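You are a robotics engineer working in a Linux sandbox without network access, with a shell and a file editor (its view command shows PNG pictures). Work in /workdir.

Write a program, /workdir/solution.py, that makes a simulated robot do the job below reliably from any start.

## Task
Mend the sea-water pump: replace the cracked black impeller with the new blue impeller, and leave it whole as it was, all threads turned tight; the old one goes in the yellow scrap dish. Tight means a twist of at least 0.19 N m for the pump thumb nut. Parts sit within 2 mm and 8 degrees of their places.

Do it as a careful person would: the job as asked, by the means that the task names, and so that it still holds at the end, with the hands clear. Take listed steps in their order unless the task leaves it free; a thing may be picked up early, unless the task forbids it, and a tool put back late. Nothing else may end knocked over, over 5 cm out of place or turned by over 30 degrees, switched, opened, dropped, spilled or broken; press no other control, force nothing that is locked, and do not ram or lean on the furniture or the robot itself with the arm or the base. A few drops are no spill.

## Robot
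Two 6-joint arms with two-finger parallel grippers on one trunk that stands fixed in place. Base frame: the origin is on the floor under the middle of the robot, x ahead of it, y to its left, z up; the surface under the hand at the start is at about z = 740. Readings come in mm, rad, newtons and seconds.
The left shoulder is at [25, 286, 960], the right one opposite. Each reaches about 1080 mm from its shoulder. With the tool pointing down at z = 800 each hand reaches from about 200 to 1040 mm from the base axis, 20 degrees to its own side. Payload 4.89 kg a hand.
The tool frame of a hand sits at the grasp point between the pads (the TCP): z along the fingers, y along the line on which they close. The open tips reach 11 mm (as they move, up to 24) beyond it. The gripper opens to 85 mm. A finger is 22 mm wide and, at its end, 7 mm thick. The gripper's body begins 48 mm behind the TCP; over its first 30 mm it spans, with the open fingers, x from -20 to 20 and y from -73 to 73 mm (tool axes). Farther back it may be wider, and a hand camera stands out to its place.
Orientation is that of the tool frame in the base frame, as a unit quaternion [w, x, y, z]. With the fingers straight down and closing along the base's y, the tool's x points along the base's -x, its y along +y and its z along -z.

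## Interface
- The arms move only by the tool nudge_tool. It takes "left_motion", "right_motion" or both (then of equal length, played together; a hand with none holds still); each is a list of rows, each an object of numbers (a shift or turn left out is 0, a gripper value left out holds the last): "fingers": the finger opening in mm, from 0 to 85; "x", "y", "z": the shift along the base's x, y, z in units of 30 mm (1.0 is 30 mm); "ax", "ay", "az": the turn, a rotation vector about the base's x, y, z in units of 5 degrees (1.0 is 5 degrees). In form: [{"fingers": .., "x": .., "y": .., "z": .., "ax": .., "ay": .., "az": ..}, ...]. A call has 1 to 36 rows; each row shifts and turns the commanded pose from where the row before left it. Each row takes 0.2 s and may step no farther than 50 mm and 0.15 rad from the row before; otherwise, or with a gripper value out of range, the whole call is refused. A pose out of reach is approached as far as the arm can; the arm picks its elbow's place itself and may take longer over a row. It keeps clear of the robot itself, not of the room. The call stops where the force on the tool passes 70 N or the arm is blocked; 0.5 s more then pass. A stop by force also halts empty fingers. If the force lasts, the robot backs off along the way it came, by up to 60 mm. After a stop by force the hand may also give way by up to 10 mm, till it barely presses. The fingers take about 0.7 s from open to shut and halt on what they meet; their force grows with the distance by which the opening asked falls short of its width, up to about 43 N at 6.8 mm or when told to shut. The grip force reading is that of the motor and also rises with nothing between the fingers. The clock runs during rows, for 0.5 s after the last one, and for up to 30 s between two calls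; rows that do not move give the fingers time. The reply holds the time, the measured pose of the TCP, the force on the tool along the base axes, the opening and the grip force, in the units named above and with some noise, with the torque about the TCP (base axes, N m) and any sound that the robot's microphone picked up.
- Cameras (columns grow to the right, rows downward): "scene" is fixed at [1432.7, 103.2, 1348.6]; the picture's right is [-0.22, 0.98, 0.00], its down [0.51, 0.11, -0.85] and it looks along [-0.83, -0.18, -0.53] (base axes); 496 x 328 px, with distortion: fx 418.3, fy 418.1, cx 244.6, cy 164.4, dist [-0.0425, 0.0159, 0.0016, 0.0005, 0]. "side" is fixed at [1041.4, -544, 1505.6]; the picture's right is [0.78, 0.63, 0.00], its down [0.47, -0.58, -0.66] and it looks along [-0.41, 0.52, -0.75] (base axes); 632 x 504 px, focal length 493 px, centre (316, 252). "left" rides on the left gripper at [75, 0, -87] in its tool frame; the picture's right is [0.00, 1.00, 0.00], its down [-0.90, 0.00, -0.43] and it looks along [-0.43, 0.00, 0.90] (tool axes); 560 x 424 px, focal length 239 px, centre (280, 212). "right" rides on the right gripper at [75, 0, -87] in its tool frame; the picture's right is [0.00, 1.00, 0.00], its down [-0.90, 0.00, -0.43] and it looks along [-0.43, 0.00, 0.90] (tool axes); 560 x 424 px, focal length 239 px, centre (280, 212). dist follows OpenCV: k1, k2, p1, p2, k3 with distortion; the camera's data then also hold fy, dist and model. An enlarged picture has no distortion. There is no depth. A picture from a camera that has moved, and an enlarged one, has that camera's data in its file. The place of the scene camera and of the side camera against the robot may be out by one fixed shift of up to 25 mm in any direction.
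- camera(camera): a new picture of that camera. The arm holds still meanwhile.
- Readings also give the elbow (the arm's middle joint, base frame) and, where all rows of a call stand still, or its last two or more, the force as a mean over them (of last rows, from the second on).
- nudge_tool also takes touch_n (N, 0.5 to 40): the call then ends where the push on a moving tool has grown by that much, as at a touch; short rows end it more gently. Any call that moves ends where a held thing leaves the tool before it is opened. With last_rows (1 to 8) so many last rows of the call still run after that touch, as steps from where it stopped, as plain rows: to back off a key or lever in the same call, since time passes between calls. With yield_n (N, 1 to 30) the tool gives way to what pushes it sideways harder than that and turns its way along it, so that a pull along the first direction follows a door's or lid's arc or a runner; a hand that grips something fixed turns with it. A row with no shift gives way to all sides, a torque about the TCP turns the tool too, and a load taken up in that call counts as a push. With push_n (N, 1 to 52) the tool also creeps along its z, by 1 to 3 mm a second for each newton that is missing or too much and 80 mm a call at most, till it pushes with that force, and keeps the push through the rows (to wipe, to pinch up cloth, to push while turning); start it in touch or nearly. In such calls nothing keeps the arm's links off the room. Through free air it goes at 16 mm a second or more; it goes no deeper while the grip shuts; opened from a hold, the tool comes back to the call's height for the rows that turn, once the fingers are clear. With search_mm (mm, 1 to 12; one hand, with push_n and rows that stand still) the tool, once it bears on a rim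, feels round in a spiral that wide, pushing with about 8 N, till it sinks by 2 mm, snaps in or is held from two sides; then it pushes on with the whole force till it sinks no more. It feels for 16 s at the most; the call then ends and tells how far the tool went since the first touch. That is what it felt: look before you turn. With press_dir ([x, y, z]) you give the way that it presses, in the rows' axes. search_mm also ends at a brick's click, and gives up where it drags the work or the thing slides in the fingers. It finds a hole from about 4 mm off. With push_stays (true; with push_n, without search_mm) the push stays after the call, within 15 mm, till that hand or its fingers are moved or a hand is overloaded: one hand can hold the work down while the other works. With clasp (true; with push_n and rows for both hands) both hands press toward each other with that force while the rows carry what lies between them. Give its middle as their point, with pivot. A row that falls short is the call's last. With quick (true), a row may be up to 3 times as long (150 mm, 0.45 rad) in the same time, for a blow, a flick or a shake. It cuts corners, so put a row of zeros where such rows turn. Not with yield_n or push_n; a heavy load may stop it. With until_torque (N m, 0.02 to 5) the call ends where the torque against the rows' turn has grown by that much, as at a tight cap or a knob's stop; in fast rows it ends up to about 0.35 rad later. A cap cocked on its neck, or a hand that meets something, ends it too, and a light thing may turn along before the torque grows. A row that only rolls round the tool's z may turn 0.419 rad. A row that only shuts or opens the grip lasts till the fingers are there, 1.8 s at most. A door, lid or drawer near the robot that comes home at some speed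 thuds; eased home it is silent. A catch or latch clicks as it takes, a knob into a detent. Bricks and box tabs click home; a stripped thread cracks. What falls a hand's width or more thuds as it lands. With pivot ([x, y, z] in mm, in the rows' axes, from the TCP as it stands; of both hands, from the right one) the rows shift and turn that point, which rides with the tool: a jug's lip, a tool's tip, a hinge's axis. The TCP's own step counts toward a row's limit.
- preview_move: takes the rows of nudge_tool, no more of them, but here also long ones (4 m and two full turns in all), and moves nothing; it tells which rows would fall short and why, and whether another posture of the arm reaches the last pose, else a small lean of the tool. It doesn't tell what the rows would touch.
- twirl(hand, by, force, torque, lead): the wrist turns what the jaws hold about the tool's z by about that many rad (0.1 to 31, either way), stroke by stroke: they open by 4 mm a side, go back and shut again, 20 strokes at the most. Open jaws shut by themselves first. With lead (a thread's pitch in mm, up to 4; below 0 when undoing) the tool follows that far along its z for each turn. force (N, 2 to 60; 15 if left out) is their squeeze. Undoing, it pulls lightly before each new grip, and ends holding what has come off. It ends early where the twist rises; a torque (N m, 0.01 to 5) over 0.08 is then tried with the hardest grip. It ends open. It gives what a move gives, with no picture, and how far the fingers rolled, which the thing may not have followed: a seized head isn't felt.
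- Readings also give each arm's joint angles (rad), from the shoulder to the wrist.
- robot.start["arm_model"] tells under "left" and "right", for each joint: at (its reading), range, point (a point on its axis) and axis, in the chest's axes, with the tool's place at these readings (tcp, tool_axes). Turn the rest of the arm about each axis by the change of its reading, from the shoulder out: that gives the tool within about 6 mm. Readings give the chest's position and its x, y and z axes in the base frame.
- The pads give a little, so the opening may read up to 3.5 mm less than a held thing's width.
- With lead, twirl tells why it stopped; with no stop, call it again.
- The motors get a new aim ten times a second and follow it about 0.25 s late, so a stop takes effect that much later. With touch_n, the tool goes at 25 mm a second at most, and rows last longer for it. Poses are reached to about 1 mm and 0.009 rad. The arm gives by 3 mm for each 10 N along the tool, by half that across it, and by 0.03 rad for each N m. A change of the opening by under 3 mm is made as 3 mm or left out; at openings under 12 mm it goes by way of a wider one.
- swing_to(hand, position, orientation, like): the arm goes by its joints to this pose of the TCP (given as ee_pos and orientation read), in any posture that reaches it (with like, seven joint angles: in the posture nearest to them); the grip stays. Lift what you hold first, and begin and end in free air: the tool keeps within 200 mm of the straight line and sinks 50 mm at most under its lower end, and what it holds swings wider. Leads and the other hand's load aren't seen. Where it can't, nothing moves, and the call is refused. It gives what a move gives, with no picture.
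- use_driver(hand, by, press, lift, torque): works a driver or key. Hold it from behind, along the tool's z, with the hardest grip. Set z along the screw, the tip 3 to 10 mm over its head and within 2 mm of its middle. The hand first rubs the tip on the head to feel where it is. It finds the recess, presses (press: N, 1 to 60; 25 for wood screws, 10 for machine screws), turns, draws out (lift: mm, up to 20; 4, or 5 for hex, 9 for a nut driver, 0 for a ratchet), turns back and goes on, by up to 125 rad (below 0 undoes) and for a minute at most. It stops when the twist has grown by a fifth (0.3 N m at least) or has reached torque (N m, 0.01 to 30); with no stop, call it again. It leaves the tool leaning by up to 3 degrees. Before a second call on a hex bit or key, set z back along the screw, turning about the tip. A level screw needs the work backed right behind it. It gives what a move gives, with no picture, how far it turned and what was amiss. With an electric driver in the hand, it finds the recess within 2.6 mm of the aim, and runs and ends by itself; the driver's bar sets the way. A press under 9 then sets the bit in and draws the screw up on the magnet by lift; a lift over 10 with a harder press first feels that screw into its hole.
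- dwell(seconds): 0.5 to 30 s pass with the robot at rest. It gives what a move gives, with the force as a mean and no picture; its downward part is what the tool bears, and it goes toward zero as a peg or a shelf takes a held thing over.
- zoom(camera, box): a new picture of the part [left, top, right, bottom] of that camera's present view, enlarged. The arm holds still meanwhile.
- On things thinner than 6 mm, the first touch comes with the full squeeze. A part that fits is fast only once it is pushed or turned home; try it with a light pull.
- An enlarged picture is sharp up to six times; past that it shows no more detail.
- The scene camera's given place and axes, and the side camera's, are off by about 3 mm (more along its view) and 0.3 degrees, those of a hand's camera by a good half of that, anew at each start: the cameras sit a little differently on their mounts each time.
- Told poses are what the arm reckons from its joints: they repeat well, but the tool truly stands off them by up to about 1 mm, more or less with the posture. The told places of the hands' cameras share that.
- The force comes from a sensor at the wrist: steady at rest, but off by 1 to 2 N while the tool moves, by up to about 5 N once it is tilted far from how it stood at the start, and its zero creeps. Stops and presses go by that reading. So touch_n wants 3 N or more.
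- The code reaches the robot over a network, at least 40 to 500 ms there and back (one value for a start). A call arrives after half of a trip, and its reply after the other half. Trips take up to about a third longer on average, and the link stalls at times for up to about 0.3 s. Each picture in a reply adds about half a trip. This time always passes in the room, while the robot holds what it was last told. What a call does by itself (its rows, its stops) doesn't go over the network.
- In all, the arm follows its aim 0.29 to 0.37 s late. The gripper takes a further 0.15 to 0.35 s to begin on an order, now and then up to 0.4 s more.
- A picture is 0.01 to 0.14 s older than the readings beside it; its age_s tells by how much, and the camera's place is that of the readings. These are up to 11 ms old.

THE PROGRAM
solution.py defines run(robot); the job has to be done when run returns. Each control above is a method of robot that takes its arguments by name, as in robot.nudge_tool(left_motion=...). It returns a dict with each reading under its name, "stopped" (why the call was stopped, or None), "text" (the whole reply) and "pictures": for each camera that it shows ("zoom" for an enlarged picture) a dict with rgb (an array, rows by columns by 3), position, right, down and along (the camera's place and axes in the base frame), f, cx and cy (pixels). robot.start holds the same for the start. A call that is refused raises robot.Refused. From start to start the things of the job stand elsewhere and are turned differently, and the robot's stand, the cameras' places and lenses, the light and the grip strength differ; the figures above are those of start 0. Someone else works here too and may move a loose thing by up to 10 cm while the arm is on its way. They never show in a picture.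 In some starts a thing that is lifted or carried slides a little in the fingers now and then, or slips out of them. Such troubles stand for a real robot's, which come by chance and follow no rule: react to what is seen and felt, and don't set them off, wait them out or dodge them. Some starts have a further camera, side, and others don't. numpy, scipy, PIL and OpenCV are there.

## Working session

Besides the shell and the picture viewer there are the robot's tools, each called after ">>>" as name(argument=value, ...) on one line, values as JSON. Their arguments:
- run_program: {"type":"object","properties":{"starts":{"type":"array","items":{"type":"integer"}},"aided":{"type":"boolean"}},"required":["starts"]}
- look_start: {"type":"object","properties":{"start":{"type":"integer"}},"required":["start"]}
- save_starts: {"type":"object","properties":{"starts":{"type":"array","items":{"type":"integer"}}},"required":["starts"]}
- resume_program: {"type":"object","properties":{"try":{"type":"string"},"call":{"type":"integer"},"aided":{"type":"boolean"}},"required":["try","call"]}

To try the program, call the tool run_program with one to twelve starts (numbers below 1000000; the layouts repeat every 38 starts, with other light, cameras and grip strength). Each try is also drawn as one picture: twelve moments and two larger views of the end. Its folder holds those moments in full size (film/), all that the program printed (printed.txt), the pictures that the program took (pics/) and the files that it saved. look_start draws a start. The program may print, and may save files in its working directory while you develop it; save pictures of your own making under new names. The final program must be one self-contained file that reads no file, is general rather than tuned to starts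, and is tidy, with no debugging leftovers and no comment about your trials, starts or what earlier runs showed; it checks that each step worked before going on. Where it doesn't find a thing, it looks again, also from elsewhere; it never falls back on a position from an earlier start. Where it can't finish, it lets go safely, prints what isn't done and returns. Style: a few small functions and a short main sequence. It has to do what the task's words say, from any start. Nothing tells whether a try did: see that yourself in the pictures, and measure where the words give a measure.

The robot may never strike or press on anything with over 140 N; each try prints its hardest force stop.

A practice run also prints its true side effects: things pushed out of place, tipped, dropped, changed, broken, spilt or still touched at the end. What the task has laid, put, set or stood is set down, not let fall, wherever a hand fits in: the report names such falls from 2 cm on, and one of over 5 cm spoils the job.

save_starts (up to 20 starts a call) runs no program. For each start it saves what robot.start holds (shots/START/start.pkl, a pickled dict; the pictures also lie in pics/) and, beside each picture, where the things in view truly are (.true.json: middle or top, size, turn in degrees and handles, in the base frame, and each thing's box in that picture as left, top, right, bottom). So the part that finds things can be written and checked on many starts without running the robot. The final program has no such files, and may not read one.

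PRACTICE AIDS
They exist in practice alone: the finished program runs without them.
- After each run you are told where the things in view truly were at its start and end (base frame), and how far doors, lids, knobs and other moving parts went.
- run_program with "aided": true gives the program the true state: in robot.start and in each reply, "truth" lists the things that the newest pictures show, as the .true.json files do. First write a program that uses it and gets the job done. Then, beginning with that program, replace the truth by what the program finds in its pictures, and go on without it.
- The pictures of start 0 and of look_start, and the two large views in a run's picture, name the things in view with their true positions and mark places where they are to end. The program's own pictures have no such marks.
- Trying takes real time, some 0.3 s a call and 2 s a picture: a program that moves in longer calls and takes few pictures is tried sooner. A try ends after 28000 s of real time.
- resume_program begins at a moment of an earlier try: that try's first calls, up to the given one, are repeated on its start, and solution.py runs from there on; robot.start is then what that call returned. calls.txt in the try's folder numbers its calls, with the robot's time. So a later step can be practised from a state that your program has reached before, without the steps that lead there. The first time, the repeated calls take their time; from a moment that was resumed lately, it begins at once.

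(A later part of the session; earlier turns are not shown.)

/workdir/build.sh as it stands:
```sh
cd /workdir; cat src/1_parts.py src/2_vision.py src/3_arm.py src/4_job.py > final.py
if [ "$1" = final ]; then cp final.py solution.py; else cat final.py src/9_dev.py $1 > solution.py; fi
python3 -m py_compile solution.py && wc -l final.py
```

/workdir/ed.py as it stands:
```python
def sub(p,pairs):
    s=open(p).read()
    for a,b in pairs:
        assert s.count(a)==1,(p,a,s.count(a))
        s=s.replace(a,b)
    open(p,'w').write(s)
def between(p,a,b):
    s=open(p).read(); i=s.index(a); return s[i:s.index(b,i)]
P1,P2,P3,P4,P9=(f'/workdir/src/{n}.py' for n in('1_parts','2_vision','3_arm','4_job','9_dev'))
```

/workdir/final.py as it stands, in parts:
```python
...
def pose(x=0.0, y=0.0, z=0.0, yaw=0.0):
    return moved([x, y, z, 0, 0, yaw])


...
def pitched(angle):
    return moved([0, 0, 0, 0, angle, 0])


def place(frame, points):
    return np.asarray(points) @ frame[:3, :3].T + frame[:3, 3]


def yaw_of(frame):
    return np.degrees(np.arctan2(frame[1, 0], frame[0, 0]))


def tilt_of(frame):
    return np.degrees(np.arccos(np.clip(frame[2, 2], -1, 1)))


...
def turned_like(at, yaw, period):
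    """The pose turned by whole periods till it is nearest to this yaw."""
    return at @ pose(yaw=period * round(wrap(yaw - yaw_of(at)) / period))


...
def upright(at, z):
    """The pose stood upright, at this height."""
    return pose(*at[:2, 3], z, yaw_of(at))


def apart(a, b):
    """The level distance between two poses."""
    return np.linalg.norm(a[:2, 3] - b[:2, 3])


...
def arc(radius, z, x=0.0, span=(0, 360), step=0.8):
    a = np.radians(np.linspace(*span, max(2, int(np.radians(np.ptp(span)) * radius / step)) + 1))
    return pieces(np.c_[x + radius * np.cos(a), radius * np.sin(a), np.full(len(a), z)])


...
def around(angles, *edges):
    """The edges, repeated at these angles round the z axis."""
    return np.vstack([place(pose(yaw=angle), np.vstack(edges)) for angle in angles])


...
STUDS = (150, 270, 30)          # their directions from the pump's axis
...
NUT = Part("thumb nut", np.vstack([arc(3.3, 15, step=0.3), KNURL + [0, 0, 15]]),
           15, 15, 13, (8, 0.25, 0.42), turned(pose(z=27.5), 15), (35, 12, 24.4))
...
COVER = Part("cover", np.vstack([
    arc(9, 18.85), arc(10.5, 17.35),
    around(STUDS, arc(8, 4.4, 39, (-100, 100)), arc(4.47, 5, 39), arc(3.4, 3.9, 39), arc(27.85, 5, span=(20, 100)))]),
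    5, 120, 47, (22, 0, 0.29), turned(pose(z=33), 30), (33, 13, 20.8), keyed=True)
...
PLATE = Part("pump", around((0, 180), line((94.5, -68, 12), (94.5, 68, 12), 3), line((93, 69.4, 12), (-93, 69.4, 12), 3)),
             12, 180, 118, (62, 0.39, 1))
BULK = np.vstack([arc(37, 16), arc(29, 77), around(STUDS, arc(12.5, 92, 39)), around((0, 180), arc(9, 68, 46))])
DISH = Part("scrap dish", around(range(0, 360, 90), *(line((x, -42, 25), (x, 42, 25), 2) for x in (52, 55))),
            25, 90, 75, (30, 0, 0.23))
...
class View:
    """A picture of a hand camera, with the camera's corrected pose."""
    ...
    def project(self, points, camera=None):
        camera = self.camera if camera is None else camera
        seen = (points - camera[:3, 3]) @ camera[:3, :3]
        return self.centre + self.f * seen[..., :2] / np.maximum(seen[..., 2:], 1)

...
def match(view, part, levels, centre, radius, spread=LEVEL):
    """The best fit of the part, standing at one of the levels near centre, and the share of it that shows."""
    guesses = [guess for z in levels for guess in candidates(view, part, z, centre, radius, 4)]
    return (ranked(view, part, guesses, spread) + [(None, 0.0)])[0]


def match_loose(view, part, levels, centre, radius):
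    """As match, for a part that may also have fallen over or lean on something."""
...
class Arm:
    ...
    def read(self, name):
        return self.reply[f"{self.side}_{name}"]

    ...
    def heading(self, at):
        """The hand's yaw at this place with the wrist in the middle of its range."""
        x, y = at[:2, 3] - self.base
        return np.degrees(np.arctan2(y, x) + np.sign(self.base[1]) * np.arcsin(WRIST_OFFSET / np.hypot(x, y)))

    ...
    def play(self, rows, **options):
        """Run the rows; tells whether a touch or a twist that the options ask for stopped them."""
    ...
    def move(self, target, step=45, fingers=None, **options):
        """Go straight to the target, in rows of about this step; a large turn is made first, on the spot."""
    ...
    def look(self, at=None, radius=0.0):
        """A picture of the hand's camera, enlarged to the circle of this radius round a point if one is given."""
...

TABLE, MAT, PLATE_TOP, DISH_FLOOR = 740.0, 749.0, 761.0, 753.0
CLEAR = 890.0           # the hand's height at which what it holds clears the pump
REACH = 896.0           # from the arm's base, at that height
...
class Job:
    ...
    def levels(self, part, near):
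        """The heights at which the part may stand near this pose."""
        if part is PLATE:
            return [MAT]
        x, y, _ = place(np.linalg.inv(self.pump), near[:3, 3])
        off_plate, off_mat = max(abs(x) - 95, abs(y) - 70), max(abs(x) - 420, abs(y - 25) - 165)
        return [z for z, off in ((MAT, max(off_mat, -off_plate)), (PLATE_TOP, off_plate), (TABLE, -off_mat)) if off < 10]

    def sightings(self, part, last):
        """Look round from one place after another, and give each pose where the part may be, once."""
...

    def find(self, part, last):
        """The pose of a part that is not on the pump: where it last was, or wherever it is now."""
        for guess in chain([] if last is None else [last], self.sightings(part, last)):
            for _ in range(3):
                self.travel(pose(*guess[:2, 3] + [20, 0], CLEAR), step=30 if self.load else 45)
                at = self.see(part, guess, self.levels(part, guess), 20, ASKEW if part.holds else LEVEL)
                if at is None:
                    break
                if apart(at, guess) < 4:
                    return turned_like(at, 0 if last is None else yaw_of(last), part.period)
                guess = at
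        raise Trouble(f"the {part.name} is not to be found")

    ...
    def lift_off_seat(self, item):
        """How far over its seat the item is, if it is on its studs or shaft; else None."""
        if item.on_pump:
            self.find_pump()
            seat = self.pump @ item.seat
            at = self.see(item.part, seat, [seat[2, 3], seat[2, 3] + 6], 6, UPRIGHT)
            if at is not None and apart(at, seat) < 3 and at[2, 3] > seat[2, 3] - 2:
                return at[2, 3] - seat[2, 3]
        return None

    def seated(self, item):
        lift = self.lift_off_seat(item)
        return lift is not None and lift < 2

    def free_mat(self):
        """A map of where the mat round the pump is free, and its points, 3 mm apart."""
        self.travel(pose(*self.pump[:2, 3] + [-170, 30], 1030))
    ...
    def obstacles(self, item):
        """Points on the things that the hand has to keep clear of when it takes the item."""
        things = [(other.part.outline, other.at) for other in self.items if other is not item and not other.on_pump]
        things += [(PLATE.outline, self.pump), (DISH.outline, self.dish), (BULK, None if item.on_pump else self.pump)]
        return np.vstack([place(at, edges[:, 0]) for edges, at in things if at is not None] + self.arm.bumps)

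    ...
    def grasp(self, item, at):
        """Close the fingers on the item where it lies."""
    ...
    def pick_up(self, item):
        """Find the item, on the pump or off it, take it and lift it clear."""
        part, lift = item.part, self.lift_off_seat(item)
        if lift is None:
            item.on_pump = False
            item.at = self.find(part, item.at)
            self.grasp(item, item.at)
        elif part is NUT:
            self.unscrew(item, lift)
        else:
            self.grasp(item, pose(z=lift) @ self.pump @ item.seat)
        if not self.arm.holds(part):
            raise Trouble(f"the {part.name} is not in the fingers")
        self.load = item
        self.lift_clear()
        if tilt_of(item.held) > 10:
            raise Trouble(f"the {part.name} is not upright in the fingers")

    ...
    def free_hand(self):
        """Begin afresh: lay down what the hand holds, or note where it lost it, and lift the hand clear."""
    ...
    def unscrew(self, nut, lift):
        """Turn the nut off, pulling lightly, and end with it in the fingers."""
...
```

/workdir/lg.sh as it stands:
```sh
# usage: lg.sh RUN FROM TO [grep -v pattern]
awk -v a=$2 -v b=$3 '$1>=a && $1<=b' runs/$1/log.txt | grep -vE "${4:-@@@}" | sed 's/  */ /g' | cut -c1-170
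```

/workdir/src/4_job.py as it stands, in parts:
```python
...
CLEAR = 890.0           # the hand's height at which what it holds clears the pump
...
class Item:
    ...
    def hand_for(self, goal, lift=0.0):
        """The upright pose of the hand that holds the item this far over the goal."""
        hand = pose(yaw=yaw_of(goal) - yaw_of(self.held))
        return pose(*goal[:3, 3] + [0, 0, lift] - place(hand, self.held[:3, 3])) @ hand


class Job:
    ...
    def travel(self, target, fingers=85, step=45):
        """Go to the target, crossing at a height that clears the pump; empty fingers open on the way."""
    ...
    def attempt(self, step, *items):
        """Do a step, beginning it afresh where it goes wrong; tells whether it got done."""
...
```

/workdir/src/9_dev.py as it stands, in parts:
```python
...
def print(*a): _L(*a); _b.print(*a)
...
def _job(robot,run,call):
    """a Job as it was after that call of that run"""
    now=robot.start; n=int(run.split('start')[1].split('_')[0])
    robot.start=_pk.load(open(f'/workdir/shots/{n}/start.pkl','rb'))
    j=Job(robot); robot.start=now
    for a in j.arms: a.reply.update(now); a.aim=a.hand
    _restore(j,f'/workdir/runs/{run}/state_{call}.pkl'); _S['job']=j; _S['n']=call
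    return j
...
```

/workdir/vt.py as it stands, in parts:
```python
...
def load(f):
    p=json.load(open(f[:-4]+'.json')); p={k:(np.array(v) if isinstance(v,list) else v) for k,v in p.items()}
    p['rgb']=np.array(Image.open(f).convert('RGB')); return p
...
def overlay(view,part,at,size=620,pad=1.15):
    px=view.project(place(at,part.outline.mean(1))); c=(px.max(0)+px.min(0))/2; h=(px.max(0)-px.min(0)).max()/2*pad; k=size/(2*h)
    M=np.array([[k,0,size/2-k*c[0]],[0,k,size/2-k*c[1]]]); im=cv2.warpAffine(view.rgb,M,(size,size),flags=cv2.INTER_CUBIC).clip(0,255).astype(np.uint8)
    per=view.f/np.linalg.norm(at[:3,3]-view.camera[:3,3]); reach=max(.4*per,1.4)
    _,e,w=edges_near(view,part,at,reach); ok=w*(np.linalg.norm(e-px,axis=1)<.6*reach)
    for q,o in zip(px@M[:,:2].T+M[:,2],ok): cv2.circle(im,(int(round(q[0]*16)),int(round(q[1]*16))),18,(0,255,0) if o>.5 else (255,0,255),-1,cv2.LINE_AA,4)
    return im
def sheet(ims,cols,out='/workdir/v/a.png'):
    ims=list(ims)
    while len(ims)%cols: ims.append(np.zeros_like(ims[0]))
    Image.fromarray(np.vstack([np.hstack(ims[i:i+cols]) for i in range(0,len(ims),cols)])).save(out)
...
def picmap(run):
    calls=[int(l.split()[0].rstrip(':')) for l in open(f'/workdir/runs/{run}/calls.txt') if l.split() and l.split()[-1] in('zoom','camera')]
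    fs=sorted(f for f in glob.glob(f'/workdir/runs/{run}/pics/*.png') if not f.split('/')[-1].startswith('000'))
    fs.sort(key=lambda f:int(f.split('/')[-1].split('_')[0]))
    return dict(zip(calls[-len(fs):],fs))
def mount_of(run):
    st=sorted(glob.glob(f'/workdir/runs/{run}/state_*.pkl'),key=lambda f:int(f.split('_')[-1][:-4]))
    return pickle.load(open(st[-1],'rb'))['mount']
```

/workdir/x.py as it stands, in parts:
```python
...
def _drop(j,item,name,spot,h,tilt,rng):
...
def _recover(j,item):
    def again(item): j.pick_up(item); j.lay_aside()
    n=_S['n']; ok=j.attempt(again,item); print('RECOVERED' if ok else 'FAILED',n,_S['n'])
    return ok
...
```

```bash
cd /workdir && for r in runs/0{18,19,20,21,22,23,24}_*; do grep -nE "STOP.*(left the tool|held thing)|slid in|slipped out" $r/log.txt | sed "s|^|$(basename $r) |" | sed 's/  */ /g' | cut -c1-190; done
```

```text
019_start5 464: 196 397.9 Trouble: the new impeller has slid in the fingers.
019_start6 512: 213 410.7 Trouble: the chamber has slid in the fingers.
019_start6 840: 350 670.4 . l 5 [773.9, 114.6, 889.9] y-3.7 F[0.3, -0.3, -0.1] T0.0 w16.0 g0.1 STOP the held thing left the tool; the comman ['heard: thud']
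019_start6 842: 350 670.4 Trouble: a part slipped out of the fingers.
019_start7 448: 188 385.2 Trouble: the new impeller has slid in the fingers.
019_start7 502: 209 415.3 Trouble: the new impeller has slid in the fingers.
019_start7 552: 228 443.9 Trouble: the new impeller has slid in the fingers.
019_start7 613: 251 476.8 Trouble: the new impeller has slid in the fingers.
021_start13 737: 294 670.1 . r 5 [646.6, 108.7, 861.6] y35.6 F[0.1, 0.0, -0.2] T0.0 w15.7 g0.0 STOP the held thing left the tool; the comman 
021_start13 738: 294 670.1 Trouble: a part slipped out of the fingers.
021_start16 264: 114 334.6 . r 16 [864.9, -25.3, 890.7] y171.7 F[-0.2, -0.3, -0.7] T0.0 w16.6 g0.0 STOP the held thing left the tool; the comman 
021_start16 267: 114 334.6 Trouble: a part slipped out of the fingers.
021_start16 517: 215 537.8 Trouble: the new impeller has slid in the fingers.
021_start8 566: 224 492.0 . l 5 [625.8, 176.4, 875.6] y0.0 F[0.1, -0.3, -0.9] T0.02 w12.4 g0.1 STOP the held thing left the tool; the comman 
021_start8 567: 224 492.0 Trouble: a part slipped out of the fingers.
024_start17 295: 126 311.5 . r 6 [698.5, 22.5, 889.9] y-0.2 F[-0.9, -0.4, 0.2] T0.02 w13.3 g0.0 STOP the held thing left the tool; the comman ['heard: thud']
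024_start17 297: 126 311.5 Trouble: a part slipped out of the fingers.
024_start22 810: 331 667.5 . r 5 [764.1, 80.9, 890.4] y29.0 F[0.1, -0.1, -0.1] T0.01 w16.8 g0.0 STOP the held thing left the tool; the comman 
024_start22 812: 331 667.5 Trouble: a part slipped out of the fingers.
024_start24 745: 309 599.5 . l 5 [763.9, 130.3, 890.0] y-16.7 F[0.2, 0.0, 0.2] T-0.03 w14.0 g0.1 STOP the held thing left the tool; the comman 
024_start24 747: 309 599.5 Trouble: a part slipped out of the fingers.
024_start25 655: 267 585.0 . r 5 [694.7, 36.4, 889.7] y0.1 F[-0.3, -0.3, 0.0] T0.0 w12.9 g0.0 STOP the held thing left the tool; the comman 
024_start25 657: 267 585.0 Trouble: a part slipped out of the fingers.
024_start25 830: 339 746.6 . r 5 [768.7, 71.9, 890.7] y86.8 F[-0.3, -0.2, -0.1] T-0.03 w14.3 g0.0 STOP the held thing left the tool; the comman 
024_start25 832: 339 746.6 Trouble: a part slipped out of the fingers.
```

```bash
cd /workdir && cp -r src src_v5 && python3 - <<'EOF'
from ed import *
sub(P1,[('''BULK = np.vstack([arc(37, 16), arc(29, 77), around(STUDS, arc(12.5, 92, 39)), around((0, 180), arc(9, 68, 46))])''',
'''BULK = np.vstack([arc(37, 16), arc(29, 77), arc(10.5, 91), around(STUDS, arc(8, 77, 39)), around((0, 180), arc(9, 68, 46))])''')])
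sub(P4,[
('''        if part is PLATE:
            return [MAT]
        x, y, _''','''        if part is PLATE:
            return [MAT]
        if near[2, 3] > ON_TOP:
            return next([MAT + item.seat[2, 3], STUD_TOP] for item in self.items if item.part is part)
        x, y, _'''),
('''TABLE, MAT, PLATE_TOP, DISH_FLOOR = 740.0, 749.0, 761.0, 753.0
''','''TABLE, MAT, DISH_FLOOR, PLATE_TOP, STUD_TOP = 740.0, 749.0, 753.0, 761.0, 837.0
ON_TOP = 785.0          # what lies higher than this lies on the pump
'''),
('''    def find(self, part, last):
        """The pose of a part that is not on the pump: where it last was, or wherever it is now."""
        for guess in chain([] if last is None else [last], self.sightings(part, last)):''',
'''    def find(self, part, last, *likely):
        """The pose of a part: where it last was, near another likely pose, or wherever it is now."""
        for guess in chain([] if last is None else [last], likely, self.sightings(part, last)):'''),
('''        things += [(PLATE.outline, self.pump), (DISH.outline, self.dish), (BULK, None if item.on_pump else self.pump)]
''','''        things += [(PLATE.outline, self.pump), (DISH.outline, self.dish)]
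        if item.part is NUT or not item.on_pump:
            things += [(BULK, self.pump)] + [(NUT.outline, self.pump @ nut.seat) for nut in self.nuts if nut is not item]
'''),
('''        if lift is None:
            item.on_pump = False
            item.at = self.find(part, item.at)
            self.grasp(item, item.at)
        elif part is NUT:
            self.unscrew(item, lift)
        else:
            self.grasp(item, pose(z=lift) @ self.pump @ item.seat)
''','''        seat = self.pump @ item.seat
        if lift is None:
            likely, item.on_pump = [seat] * (item.on_pump or item.at is not None), False
            at = item.at = self.find(part, item.at, *likely)
            item.on_pump = at[2, 3] > ON_TOP
        else:
            at = pose(z=lift) @ seat
        if part is NUT and apart(at, seat) < 3 and tilt_of(at) < 5:
            self.unscrew(item, at[2, 3] - seat[2, 3])
        else:
            self.grasp(item, at)
'''),
])
EOF
cat > h12.py <<'EOF'
from vt import *
run='029_start20'; pm=picmap(run); M=mount_of(run)
import re
log=open(f'runs/{run}/log.txt').read().split('\n')
pump=pose(829,7.2,749,.4)
seats=[pump@pose(yaw=a)@pose(39,0,77,-a) for a in STUDS]
ims=[]
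for l in log:
    m=re.match(r' *(\d+) .* match thumb nut r 6',l)
    if m:
        c=int(m.group(1)); v=View(load(pm[c]),M)
        s=min(seats,key=lambda s:np.linalg.norm(v.project(place(s,[0,0,15]))-[280,212]))
        t=time.time(); at,sh=match_loose(v,NUT,[826,837],s[:2,3],20)
        print(c,s[:2,3],None if at is None else (at[:3,3],round(tilt_of(at),1)),round(sh,2),round(time.time()-t,1))
        if at is not None:
            ims.append(overlay(v,NUT,at,400,2))
            if sh>.4:
                v2=match_loose(v,NUT,[826,837],at[:2,3],20); print('   again',v2[0][:3,3],tilt_of(v2[0]),v2[1])
sheet(ims[:8],4)
EOF
python3 h12.py
```

```text
506 [829.27 -31.8 ] None 0.0 4.1
552 [862.64  26.94] (array([842.63,  15.56, 836.45]), np.float64(46.8)) 0.12 3.8
651 [829.27 -31.8 ] (array([827.51, -25.56, 832.7 ]), np.float64(48.7)) 0.88 3.1
   again [827.51 -25.56 832.7 ] 48.65419569382591 0.8822623016235737
1155 [795.09  26.46] None 0.0 3.5
1339 [862.64  26.94] None 0.0 4.2
1560 [862.64  26.94] None 0.0 3.9
```

```bash
cd /workdir && cat > x5.py <<'EOF'
_run0=_run
def _run(robot):
    j=_job(robot,'029_start20',641); _S['n']=648; rng=np.random.default_rng(5)
    j.load=None; n=j.nuts[1] if j.nuts[1].on_pump or True else None
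    n=min(j.nuts,key=lambda n:np.linalg.norm((j.pump@n.seat)[:2,3]-[826,-29]))
    n.on_pump=True; n.at=pose(826,-29,749)
    _recover(j,n)
    for k in range(7):
        nut=j.nuts[k%3]
        spot,h=j.pump@nut.seat@pose(*rng.uniform(-3,3,2)),rng.uniform(12,25)
        try:
            if not (_drop(j,nut,'pump thumb nut',spot,int(h),rng.uniform(0,10),rng) and _recover(j,nut)): break
        except Trouble as e: print('X',e); j.free_hand()
EOF
cat x4.py x5.py > x.py; sh build.sh x.py; grep -n "648" runs/029_start20/calls.txt | head -3
```

```text
998 final.py
648:648 1161.0 s camera
1648:1648 2898.9 s nudge_tool
```

>>> resume_program(try="029_start20", call=648, aided=true)

```text
start 20: the program ran to its end; ended at 1357 s after 119 calls; force stops 0; side effects: pm nut1 on the floor; picture: runs/030_start20/film.png
truly, at the start (base frame, mm): new blue impeller middle [647.0, 120.0, 760.0], turned 54.0 degrees; pump chamber middle [845.0, -4.0, 808.0], turned 180.0 degrees; pump cover middle [845.0, -4.0, 830.0], turned 180.0 degrees; pump thumb nut middle [845.0, -34.0, 833.0], turned 180.0 degrees; pump thumb nut middle [879.0, 24.0, 833.0], turned 180.0 degrees; pump thumb nut middle [811.0, 24.0, 833.0], turned 180.0 degrees; yellow scrap dish inside top [545.0, 10.0, 753.0], turned 180.0 degrees; pump leaflet middle [856.0, -267.0, 873.0], turned -179.0 degrees; yellow scrap dish middle [545.0, 10.0, 761.0], turned 180.0 degrees
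truly, at the end (base frame, mm): pump chamber middle [830.0, -3.0, 808.0], turned -180.0 degrees; pump cover middle [831.0, -2.0, 830.0], turned -180.0 degrees; pump thumb nut middle [739.0, 138.0, 756.0], turned 116.0 degrees; pump thumb nut middle [2257.0, 741.0, 7.0], turned 155.0 degrees; pump thumb nut middle [821.0, 134.0, 756.0], turned 123.0 degrees; cracked black impeller middle [545.0, 10.0, 764.0], turned 180.0 degrees; yellow scrap dish inside top [544.0, 10.0, 753.0], turned 180.0 degrees; pump pedestal middle [830.0, 7.0, 793.0], turned -180.0 degrees; pump kit board middle [844.0, 30.0, 744.0], turned 180.0 degrees; pump leaflet middle [856.0, -267.0, 873.0], turned -179.0 degrees; yellow scrap dish middle [544.0, 10.0, 761.0], turned 180.0 degrees
Trouble: the thumb nut is not upright in the fingers.
RECOVERED 648 687
DROP pump thumb nut 18 3 [797.  28.] [(740, 136, 756, 0), (889, 139, 756, 0), (796, 26, 839, 0)]
RECOVERED 702 718
DROP pump thumb nut 12 10 [829. -35.] [(831, -32, 839, 0), (889, 139, 756, 0), (821, 134, 756, 0)]
RECOVERED 733 749
DROP pump thumb nut 24 9 [861.  27.] [(739, 138, 756, 0), (2257, 751, 12, 53), (821, 134, 756, 0)]
ide()
                     ~~~~~~~~~^^^^^^
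  File "solution.py", line 1020, in g
    try: r=fn(self,*a,**k)
           ~~^^^^^^^^^^^^^
  File "solution.py", line 734, in pick_up
    likely, item.on_pump = [seat] * (item.on_pump or item.at is not None), False
                           ~~~~~~~^~~~~~~~~~~~~~~~~~~~~~~~~~~~~~~~~~~~~~~
TypeError: can't multiply sequence by non-int of type 'numpy.bool'
```

```bash
cd /workdir && python3 - <<'EOF'
from ed import *
sub(P4,[('''            likely, item.on_pump = [seat] * (item.on_pump or item.at is not None), False
            at = item.at = self.find(part, item.at, *likely)
            item.on_pump = at[2, 3] > ON_TOP
''','''            likely = [seat] if item.on_pump or item.held is not None else []
            at = item.at = self.find(part, item.at, *likely)
            item.on_pump = at[2, 3] > ON_TOP
''')])
EOF
grep -n "on_pump" src/4_job.py
cat > x6.py <<'EOF'
def _true(j,name,near):
    j.travel(pose(*near[:2,3]+[0,0],960)); j.arm.look()
    T=[t for t in j.arm.reply.get('truth',[]) if t['name']==name]
    return [(*map(int,t['centre']),int(t['yaw']),int(t['tilt'])) for t in T]
def _drop(j,item,name,xy,z,tilt,rng):
    """drop with the hand at height z, the item over pump+xy"""
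    arm=j.arm
    if not j.attempt(j.pick_up,item): return False
    spot=turned_like(j.pump@pose(*xy),arm.heading(j.pump)+yaw_of(item.held),item.part.turn)@pose(yaw=rng.uniform(-1,1)*min(np.hypot(*xy),20))
    hand=upright(item.hand_for(spot),z)
    j.travel(upright(hand,CLEAR),step=30); arm.move(hand@pitched(tilt))
    try: arm.play([{'z':.2,'fingers':min(85,arm.read('width')+8)},{'z':.2},{'z':.1}])
    except Trouble: pass
    arm.move(upright(arm.aim,905))
    arm.dropped=True; j.free_hand(); arm.dropped=False
    print('DROP',name,xy,z,round(tilt),spot[:2,3].round(),_true(j,name,spot))
    return True
def _run(robot):
    j=_job(robot,RUN,CALL); rng=np.random.default_rng(1)
    for who,name,xy,z,tilt in DROPS:
        item=getattr(j,who)
        if xy is None:
            print('put on',who,j.attempt(j.put_on,item)); continue
        try:
            if not _drop(j,item,name,xy,z,tilt,rng): break
        except Trouble as e: print('X',e); j.free_hand(); continue
        n=_S['n']; ok=j.attempt(j.scrap if who=='old' else j.put_on,item); print('RECOVERED' if ok else 'FAILED',n,_S['n'],_true(j,name,j.dish if who=='old' else j.pump))
        if not ok: break
EOF
(cat <<'EOF'
RUN,CALL='024_start20',251
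DROPS=[('cover','pump cover',xy,z,t) for xy,z,t in (((0,0),878,3),((1,2),890,5),((-8,5),890,0),((-25,12),890,5),((-50,25),890,0),((-95,40),890,8),((-75,70),890,0),((-200,100),890,15))]
EOF
cat x6.py) > x.py; sh build.sh x.py
```

```text
22:    on_pump: bool = True
47:        self.new = Item(NEW_IMPELLER, pose(z=46), 22, (-130, 90), on_pump=False)
81:        known = [item.at for item in self.items if item.part is part and not item.on_pump and item.at is not None]
120:        if item.on_pump:
145:                          if nut.at is not None and not nut.on_pump] + [np.full(free.shape, np.inf)], axis=0)
234:        things = [(other.part.outline, other.at) for other in self.items if other is not item and not other.on_pump]
236:        if item.part is NUT or not item.on_pump:
264:        if not item.on_pump and tilt_of(at) < 0.1:
279:            likely = [seat] if item.on_pump or item.held is not None else []
281:            item.on_pump = at[2, 3] > ON_TOP
298:        if item.on_pump and arm.rise(min(arm.aim[2, 3] + item.entry + 3, CLEAR), 5, touch_n=30):
302:        item.on_pump = False
355:            item.on_pump = apart(item.at, self.pump) < 80
389:        item.on_pump = True
458:        if item.on_pump:
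998 final.py
```

>>> resume_program(try="024_start20", call=251, aided=true)

```text
start 20: the program ran to its end; ended at 920 s after 341 calls; force stops 0; side effects: none; picture: runs/031_start20/film.png
truly, at the start (base frame, mm): new blue impeller middle [647.0, 120.0, 760.0], turned 54.0 degrees; pump chamber middle [845.0, -4.0, 808.0], turned 180.0 degrees; pump cover middle [845.0, -4.0, 830.0], turned 180.0 degrees; pump thumb nut middle [845.0, -34.0, 833.0], turned 180.0 degrees; pump thumb nut middle [879.0, 24.0, 833.0], turned 180.0 degrees; pump thumb nut middle [811.0, 24.0, 833.0], turned 180.0 degrees; yellow scrap dish inside top [545.0, 10.0, 753.0], turned 180.0 degrees; pump leaflet middle [856.0, -267.0, 873.0], turned -179.0 degrees; yellow scrap dish middle [545.0, 10.0, 761.0], turned 180.0 degrees
truly, at the end (base frame, mm): pump chamber middle [830.0, -3.0, 808.0], turned -180.0 degrees; pump cover middle [819.0, -7.0, 836.0], turned 172.0 degrees; pump thumb nut middle [844.0, 170.0, 756.0], turned 146.0 degrees; pump thumb nut middle [802.0, 169.0, 756.0], turned 88.0 degrees; pump thumb nut middle [823.0, 133.0, 756.0], turned 104.0 degrees; cracked black impeller middle [545.0, 10.0, 764.0], turned 180.0 degrees; yellow scrap dish inside top [544.0, 10.0, 753.0], turned 180.0 degrees; pump pedestal middle [830.0, 7.0, 793.0], turned -180.0 degrees; pump kit board middle [844.0, 30.0, 744.0], turned 180.0 degrees; pump leaflet middle [856.0, -267.0, 873.0], turned -179.0 degrees; yellow scrap dish middle [544.0, 10.0, 761.0], turned 180.0 degrees
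DROP pump cover (0, 0) 878 3 [829.   7.] [(831, -2, 830, -180, 0)]
RECOVERED 267 270 [(831, -2, 830, -180, 0)]
DROP pump cover (1, 2) 890 5 [830.   9.] [(830, -2, 830, -180, 0)]
RECOVERED 288 291 [(830, -2, 830, -180, 0)]
DROP pump cover (-8, 5) 890 0 [821.  12.] [(819, -7, 836, 172, 16)]
Trouble: the cover is not to be found.
Trouble: the cover is not to be found.
Trouble: the cover is not in the fingers.
Trouble: the cover is not to be found.
Trouble: the cover is not in the fingers.
Trouble: the cover is not to be found.
Trouble: the cover is not in the fingers.
Trouble: the cover is not in the fingers.
Trouble: the cover is not in the fingers.
Trouble: the cover is not in the fingers.
FAILED 309 589 [(819, -7, 836, 172, 16)]
```

```bash
cd /workdir; sh lg.sh 031_start20 305 440 '^ *[0-9]+ +[0-9.]+ +\. |TRUE pump (thumb|kit|leaf|ped)' | head -100
```

```text
 305 535.2 TRUE pump cover (819, -7, 836, 172, 16)
 309 538.9 DROP pump cover (-8, 5) 890 0 [821. 12.] [(819, -7, 836, 172, 16)]
 309 538.9 > attempt put_on cover
 309 538.9 > put_on cover
 309 538.9 > lift_off_seat cover
 309 538.9 > find pump <829.2 7.1 749.0 y0.4>
 311 540.1 match pump r 20 (<829.4 7.1 749.0 y0.4> 0.94) 0.3s
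 311 540.1 < find <829.4 7.1 749.0 y0.4> 
 311 540.1 < find_pump None pump <829.4 7.1 749.0 y0.4>
 312 540.1 match cover r 6 (<824.5 6.6 825.5 y117.3> 0.19) 0.6s
 312 540.1 < lift_off_seat None 
 312 540.1 > pick_up cover
 312 540.1 > lift_off_seat cover
 312 540.1 > find pump <829.4 7.1 749.0 y0.4>
 314 542.1 match pump r 20 (<829.3 7.1 749.0 y0.4> 0.95) 0.3s
 314 542.1 < find <829.3 7.1 749.0 y0.4> 
 314 542.1 < find_pump None pump <829.3 7.1 749.0 y0.4>
 315 542.1 match cover r 6 (<823.6 8.7 827.4 y-1.2> 0.20) 0.5s
 315 542.1 < lift_off_seat None 
 315 542.1 > find cover <821.1 11.9 749.0 y-6.4> <829.3 7.1 821.0 y0.4>
 317 544.1 loose cover (761.00) [821.12 11.85] (<829.2 4.5 761.0 y21.7> 0.10) 1.4s
 319 546.5 loose cover (821.00 837.00) [829.33 7.07] (<816.4 4.1 830.6 y109.3 t18.8> 0.34) 2.0s
 323 552.9 loose cover (761.00) [879.71 -9.98] (<892.8 -10.3 761.0 y60.7> 0.11) 1.7s
 327 560.8 loose cover (761.00) [909.3 -2.79] (<893.1 -10.1 761.0 y60.7> 0.12) 1.8s
 329 563.7 loose cover (761.00) [859.4 11.43] (<873.9 21.9 761.0 y95.7> 0.13) 1.8s
 331 566.4 loose cover (761.00) [829.45 7.74] (<844.4 -7.7 761.0 y28.3> 0.10) 1.7s
 337 575.9 loose cover (761.00) [849.47 26.88] (<842.2 26.3 761.0 y73.9> 0.11) 1.7s
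 341 582.4 loose cover (761.00) [867.65 -26.11] (<849.8 -8.6 761.0 y118.8> 0.10) 1.8s
 343 585.3 loose cover (761.00) [858.98 -51.37] (<839.2 -40.5 761.0 y70.1> 0.12) 1.4s
 347 592.9 loose cover (761.00) [900.3 -26. ] (<896.7 -5.8 761.0 y61.0> 0.11) 2.0s
 351 601.5 loose cover (761.00) [902.41 14.09] (<887.5 6.5 761.0 y67.8> 0.12) 1.8s
 357 610.7 loose cover (761.00) [854.51 -6.26] (<847.9 6.4 761.0 y0.5> 0.13) 1.7s
 359 613.5 loose cover (761.00) [881.56 29.95] (<873.0 22.1 761.0 y65.0> 0.14) 2.1s
 359 613.5 Trouble: the cover is not to be found.
 359 613.5 > put_on cover
 359 613.5 > lift_off_seat cover
 359 613.5 > find pump <829.3 7.1 749.0 y0.4>
 361 617.7 match pump r 20 (<828.9 7.3 749.0 y0.4> 0.94) 0.3s
 361 617.7 < find <828.9 7.3 749.0 y0.4> 
 361 617.7 < find_pump None pump <828.9 7.3 749.0 y0.4>
 362 617.7 match cover r 6 (<822.2 4.9 822.0 y112.0> 0.19) 0.5s
 362 617.7 < lift_off_seat None 
 362 617.7 > pick_up cover
 362 617.7 > lift_off_seat cover
 362 617.7 > find pump <828.9 7.3 749.0 y0.4>
 364 619.6 match pump r 20 (<829.0 7.3 749.0 y0.4> 0.94) 0.3s
 364 619.6 < find <829.0 7.3 749.0 y0.4> 
 364 619.6 < find_pump None pump <829.0 7.3 749.0 y0.4>
 365 619.6 match cover r 6 (<829.1 7.1 817.5 y0.4> 0.29) 0.6s
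 365 619.6 < lift_off_seat None 
 365 619.6 > find cover <821.1 11.9 749.0 y-6.4> <829.0 7.3 821.0 y0.4>
 367 621.8 loose cover (761.00) [821.12 11.85] (<829.6 0.4 761.0 y95.6> 0.10) 1.7s
 369 624.5 loose cover (821.00 837.00) [829.05 7.32] (<818.5 3.0 821.0 y111.2> 0.23) 2.1s
 373 631.8 loose cover (761.00) [879.48 -9.88] (<893.2 -10.0 761.0 y60.7> 0.11) 1.7s
 375 635.4 loose cover (761.00) [833.38 24.84] (<833.3 26.3 761.0 y74.5> 0.10) 1.6s
 377 638.0 loose cover (761.00) [824.77 7.16] (<827.2 6.5 761.0 y21.2> 0.09) 1.7s
 381 645.6 loose cover (761.00) [909.83 -2.56] (<893.2 -9.7 761.0 y60.6> 0.11) 1.8s
 383 648.3 loose cover (761.00) [860.47 10.8 ] (<873.9 22.1 761.0 y67.8> 0.12) 1.6s
 385 650.9 loose cover (761.00) [913.63 21.19] (<902.9 25.0 761.0 y85.3> 0.07) 1.7s
 389 657.4 loose cover (761.00) [902.16 -35.61] (None 0.00) 1.7s
 391 660.1 loose cover (761.00) [853.23 -25.71] (<839.5 -38.7 761.0 y117.4> 0.12) 1.7s
 393 662.9 loose cover (761.00) [843.85 -7.35] (<849.2 7.2 761.0 y2.1> 0.10) 1.8s
 407 681.9 loose cover (761.00) [813. -11.69] (<832.8 7.5 761.0 y118.7> 0.10) 1.4s
 407 681.9 Trouble: the cover is not to be found.
 407 681.9 > put_on cover
 407 681.9 > lift_off_seat cover
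 407 681.9 > find pump <829.0 7.3 749.0 y0.4>
 409 684.6 match pump r 20 (<829.0 7.1 749.0 y0.4> 0.94) 0.3s
 409 684.6 < find <829.0 7.1 749.0 y0.4> 
 409 684.6 < find_pump None pump <829.0 7.1 749.0 y0.4>
 410 684.6 match cover r 6 (<828.2 6.8 818.6 y119.9> 0.26) 0.6s
 410 684.6 < lift_off_seat None 
 410 684.6 > pick_up cover
 410 684.6 > lift_off_seat cover
 410 684.6 > find pump <829.0 7.1 749.0 y0.4>
 412 686.6 match pump r 20 (<829.1 7.3 749.0 y0.4> 0.94) 0.3s
 412 686.6 < find <829.1 7.3 749.0 y0.4> 
 412 686.6 < find_pump None pump <829.1 7.3 749.0 y0.4>
 413 686.6 match cover r 6 (<825.4 6.7 821.8 y118.7> 0.18) 0.6s
 413 686.6 < lift_off_seat None 
 413 686.6 > find cover <821.1 11.9 749.0 y-6.4> <829.1 7.3 821.0 y0.4>
 415 688.7 loose cover (761.00) [821.12 11.85] (<830.1 7.3 761.0 y106.7> 0.10) 1.7s
 417 691.4 loose cover (821.00 837.00) [829.06 7.35] (<818.0 3.5 828.5 y109.7 t15.8> 0.76) 2.1s
 419 694.5 loose cover (821.00 837.00) [818.02 3.51] (<817.9 3.5 829.3 y104.8 t15.8> 0.41) 1.8s
 419 694.5 < find <817.9 3.5 829.3 y-13.3 t15.8> 
 419 694.5 > grasp cover <817.9 3.5 829.3 y-13.3 t15.8>
 419 694.5 > best_hold cover <817.9 3.5 829.3 y-13.3 t15.8>
 419 694.5 < best_hold <824.8 -2.2 861.0 y-13.3 t15.8> 
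 423 701.8 < grasp None 
 423 701.8 Trouble: the cover is not in the fingers.
 425 703.8 > put_on cover
 425 703.8 > lift_off_seat cover
 425 703.8 > find pump <829.1 7.3 749.0 y0.4>
 427 705.4 match pump r 20 (<829.1 7.0 749.0 y-179.6> 0.96) 0.3s
 427 705.4 < find <829.1 7.0 749.0 y0.4> 
 427 705.4 < find_pump None pump <829.1 7.0 749.0 y0.4>
 428 705.4 match cover r 6 (<825.8 6.5 821.4 y118.3> 0.18) 0.6s
 428 705.4 < lift_off_seat None 
 428 705.4 > pick_up cover
 428 705.4 > lift_off_seat cover
```

```bash
cd /workdir && sh lg.sh 031_start20 417 425 ; grep -E "loose cover \(821|find <8[12]|best_hold <| \[13\]" runs/031_start20/log.txt | sed 's/  */ /g' | cut -c1-150; cat > h13.py <<'EOF'
from vt import *
run='031_start20'; pm=picmap(run); M=mount_of(run)
ims=[]
for c in (319,417,419):
    v=View(load(pm[c]),M); at,sh=match_loose(v,COVER,[821,837],np.array([829,7.]),20); print(c,at[:3,3],yaw_of(at),tilt_of(at),sh)
    ims.append(overlay(v,COVER,at,560,1.25))
sheet(ims,3)
EOF
python3 h13.py
```

```text
 417 691.4 loose cover (821.00 837.00) [829.06 7.35] (<818.0 3.5 828.5 y109.7 t15.8> 0.76) 2.1s
 418 694.5 . l 1 [85] [837.9, 4.3, 890.3] y0.0 F[0.6, 0.2, -0.7] T0.01 w84.7 g0.1 e[-0.1,0.8,0.3] s12 
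 419 694.5 loose cover (821.00 837.00) [818.02 3.51] (<817.9 3.5 829.3 y104.8 t15.8> 0.41) 1.8s
 419 694.5 < find <817.9 3.5 829.3 y-13.3 t15.8> 
 419 694.5 > grasp cover <817.9 3.5 829.3 y-13.3 t15.8>
 419 694.5 > best_hold cover <817.9 3.5 829.3 y-13.3 t15.8>
 419 694.5 < best_hold <824.8 -2.2 861.0 y-13.3 t15.8> 
 420 698.1 . l 2 [33] [831.0, -7.1, 890.3] y-13.2 F[0.8, 0.3, -0.5] T0.02 w33.2 g0.0 e[-0.1,0.2,0.3] s6 
 421 699.1 . l 2 {'touch_n': 6} [828.9, -5.2, 889.6] y-13.5 F[0.9, 0.5, -0.1] T0.05 w33.2 g0.1 e[-2.2,2.1,-0.3] s0 ['left hand out of reach, approached as far as the arm 
 422 700.2 . l 6 {'touch_n': 6} [826.1, -3.9, 885.0] y-13.5 F[1.1, 0.6, 0.3] T0.04 w33.2 g0.1 e[1.3,-1.7,24.0] s5 ['left hand out of reach, approached as far as the arm c
 423 701.8 . l 1 [13] [826.3, -3.9, 884.8] y-13.5 F[1.0, 0.4, 0.2] T0.04 w13.1 g0.0 e[0.2,0.0,-0.2] s0 
 423 701.8 < grasp None 
 423 701.8 Trouble: the cover is not in the fingers.
 424 702.9 . l 1 [21.1] [826.6, -4.0, 884.1] y-13.5 F[1.2, 0.3, 0.0] T0.04 w21.3 g0.1 e[0.5,-0.1,-0.9] s0 
 425 703.8 . l 1 [825.9, -4.0, 889.4] y-13.7 F[0.5, 0.2, -0.8] T0.02 w21.3 g0.1 e[-0.2,-0.1,-0.6] s5 
 425 703.8 > put_on cover
 425 703.8 > lift_off_seat cover
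 425 703.8 > find pump <829.1 7.3 749.0 y0.4>
 253 479.5 < find <829.3 7.3 749.0 y0.4> 
 254 479.5 < best_hold <829.3 7.3 854.2 y0.4> 
 258 486.9 . l 1 [13] [829.4, 7.5, 854.8] y0.3 F[0.1, 0.1, -0.2] T0.03 w20.7 g43.5 e[0.1,0.2,0.6] s0 
 269 496.8 < find <829.0 7.5 749.0 y0.4> 
 274 500.2 < find <829.1 7.1 749.0 y0.4> 
 275 500.2 < best_hold <829.1 7.1 854.1 y0.4> 
 279 508.4 . l 1 [13] [829.2, 7.2, 854.5] y0.3 F[0.4, 0.4, 0.5] T0.03 w20.7 g43.1 e[0.1,0.1,0.4] s0 
 290 518.4 < find <829.1 7.0 749.0 y0.4> 
 295 521.8 < find <829.2 7.1 749.0 y0.4> 
 296 521.8 < best_hold <829.2 7.1 854.2 y0.4> 
 300 529.9 . l 1 [13] [829.8, 7.5, 853.4] y0.3 F[0.4, -0.1, 0.0] T0.03 w20.7 g42.7 e[0.6,0.4,-0.8] s0 
 311 540.1 < find <829.4 7.1 749.0 y0.4> 
 314 542.1 < find <829.3 7.1 749.0 y0.4> 
 319 546.5 loose cover (821.00 837.00) [829.33 7.07] (<816.4 4.1 830.6 y109.3 t18.8> 0.34) 2.0s
 361 617.7 < find <828.9 7.3 749.0 y0.4> 
 364 619.6 < find <829.0 7.3 749.0 y0.4> 
 369 624.5 loose cover (821.00 837.00) [829.05 7.32] (<818.5 3.0 821.0 y111.2> 0.23) 2.1s
 409 684.6 < find <829.0 7.1 749.0 y0.4> 
 412 686.6 < find <829.1 7.3 749.0 y0.4> 
 417 691.4 loose cover (821.00 837.00) [829.06 7.35] (<818.0 3.5 828.5 y109.7 t15.8> 0.76) 2.1s
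 419 694.5 loose cover (821.00 837.00) [818.02 3.51] (<817.9 3.5 829.3 y104.8 t15.8> 0.41) 1.8s
 419 694.5 < find <817.9 3.5 829.3 y-13.3 t15.8> 
 419 694.5 < best_hold <824.8 -2.2 861.0 y-13.3 t15.8> 
 423 701.8 . l 1 [13] [826.3, -3.9, 884.8] y-13.5 F[1.0, 0.4, 0.2] T0.04 w13.1 g0.0 e[0.2,0.0,-0.2] s0 
 427 705.4 < find <829.1 7.0 749.0 y0.4> 
 430 707.5 < find <829.1 7.1 749.0 y0.4> 
 433 709.5 loose cover (821.00 837.00) [817.9 3.5] (<815.8 3.8 830.5 y108.1 t19.5> 0.29) 1.8s
 435 712.2 loose cover (821.00 837.00) [829.11 7.05] (<816.3 4.3 830.7 y109.0 t19.0> 0.35) 2.0s
 475 773.7 < find <829.2 7.4 749.0 y0.4> 
 478 775.5 < find <829.0 7.2 749.0 y0.4> 
 481 777.5 loose cover (821.00 837.00) [817.9 3.5] (<818.0 3.7 828.7 y109.7 t15.8> 0.77) 1.7s
 481 777.5 < find <818.0 3.7 828.7 y-8.4 t15.8> 
 481 777.5 < best_hold <825.0 -1.9 860.5 y-8.4 t15.8> 
 485 785.4 . l 1 [13] [820.3, 0.3, 872.8] y-9.1 F[0.7, 0.6, -0.1] T0.05 w12.7 g0.0 e[-4.7,2.2,12.3] s0 
 489 789.4 < find <829.0 7.3 749.0 y0.4> 
 492 791.3 < find <829.0 7.4 749.0 y0.4> 
 495 793.5 loose cover (821.00 837.00) [817.99 3.74] (<818.9 0.4 837.0 y106.9> 0.27) 1.4s
 497 795.9 loose cover (821.00 837.00) [828.97 7.37] (<819.4 0.7 837.0 y107.6> 0.26) 1.9s
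 537 861.3 < find <829.1 7.2 749.0 y0.4> 
 540 863.1 < find <829.0 7.1 749.0 y0.4> 
 543 865.0 loose cover (821.00 837.00) [817.99 3.74] (<818.0 3.7 828.8 y109.7 t15.8> 0.76) 1.7s
 543 865.0 < find <818.0 3.7 828.8 y-8.4 t15.8> 
 543 865.0 < best_hold <825.0 -1.9 860.6 y-8.4 t15.8> 
 547 872.6 . l 1 [13] [826.6, -2.8, 883.4] y-8.6 F[1.2, 0.7, -0.4] T0.03 w12.7 g0.0 e[0.1,0.0,-0.4] s0 
 551 877.3 < find <829.1 7.3 749.0 y0.4> 
 554 879.2 < find <829.1 7.2 749.0 y0.4> 
 557 881.1 loose cover (821.00 837.00) [817.95 3.73] (<818.1 3.6 828.9 y109.7 t15.7> 0.78) 1.8s
 557 881.1 < find <818.1 3.6 828.9 y-8.4 t15.7> 
 557 881.1 < best_hold <825.0 -2.0 860.7 y-8.4 t15.7> 
 561 888.3 . l 1 [13] [827.0, -4.7, 884.4] y-8.9 F[1.5, 0.3, -0.6] T0.04 w13.1 g0.1 e[-0.1,0.1,0.1] s0 
 565 892.1 < find <828.9 7.2 749.0 y0.4> 
 568 894.0 < find <828.9 7.1 749.0 y0.4> 
 571 896.0 loose cover (821.00 837.00) [818.05 3.64] (<818.0 3.6 829.2 y104.6 t15.7> 0.41) 2.0s
 571 896.0 < find <818.0 3.6 829.2 y-13.5 t15.7> 
 571 896.0 < best_hold <824.9 -2.0 860.9 y-13.5 t15.7> 
 575 903.3 . l 1 [13] [826.2, -4.9, 884.2] y-13.6 F[1.2, 0.7, -0.1] T0.04 w13.1 g0.1 e[-0.2,0.0,0.2] s0 
 579 907.0 < find <829.1 7.2 749.0 y0.4> 
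 582 909.0 < find <829.1 7.2 749.0 y0.4> 
 585 910.7 loose cover (821.00 837.00) [817.96 3.64] (<817.7 3.6 828.9 y109.7 t15.8> 0.77) 1.7s
 585 910.7 < find <817.7 3.6 828.9 y-8.4 t15.8> 
 585 910.7 < best_hold <824.7 -2.0 860.7 y-8.4 t15.8> 
 589 917.8 . l 1 [13] [826.3, -4.0, 883.9] y-8.6 F[1.3, 0.5, -0.1] T0.04 w13.1 g0.0 e[0.1,0.0,0.0] s0 
319 [818.07   3.63 828.71] 103.744219657926 15.772601852805 0.3652682318738918
417 [816.25   4.18 830.18] 107.02042393143894 19.648701337031273 0.31598635750403004
419 [817.9    3.5  829.26] 104.84054537773882 15.751422906337067 0.41162121952523145
```

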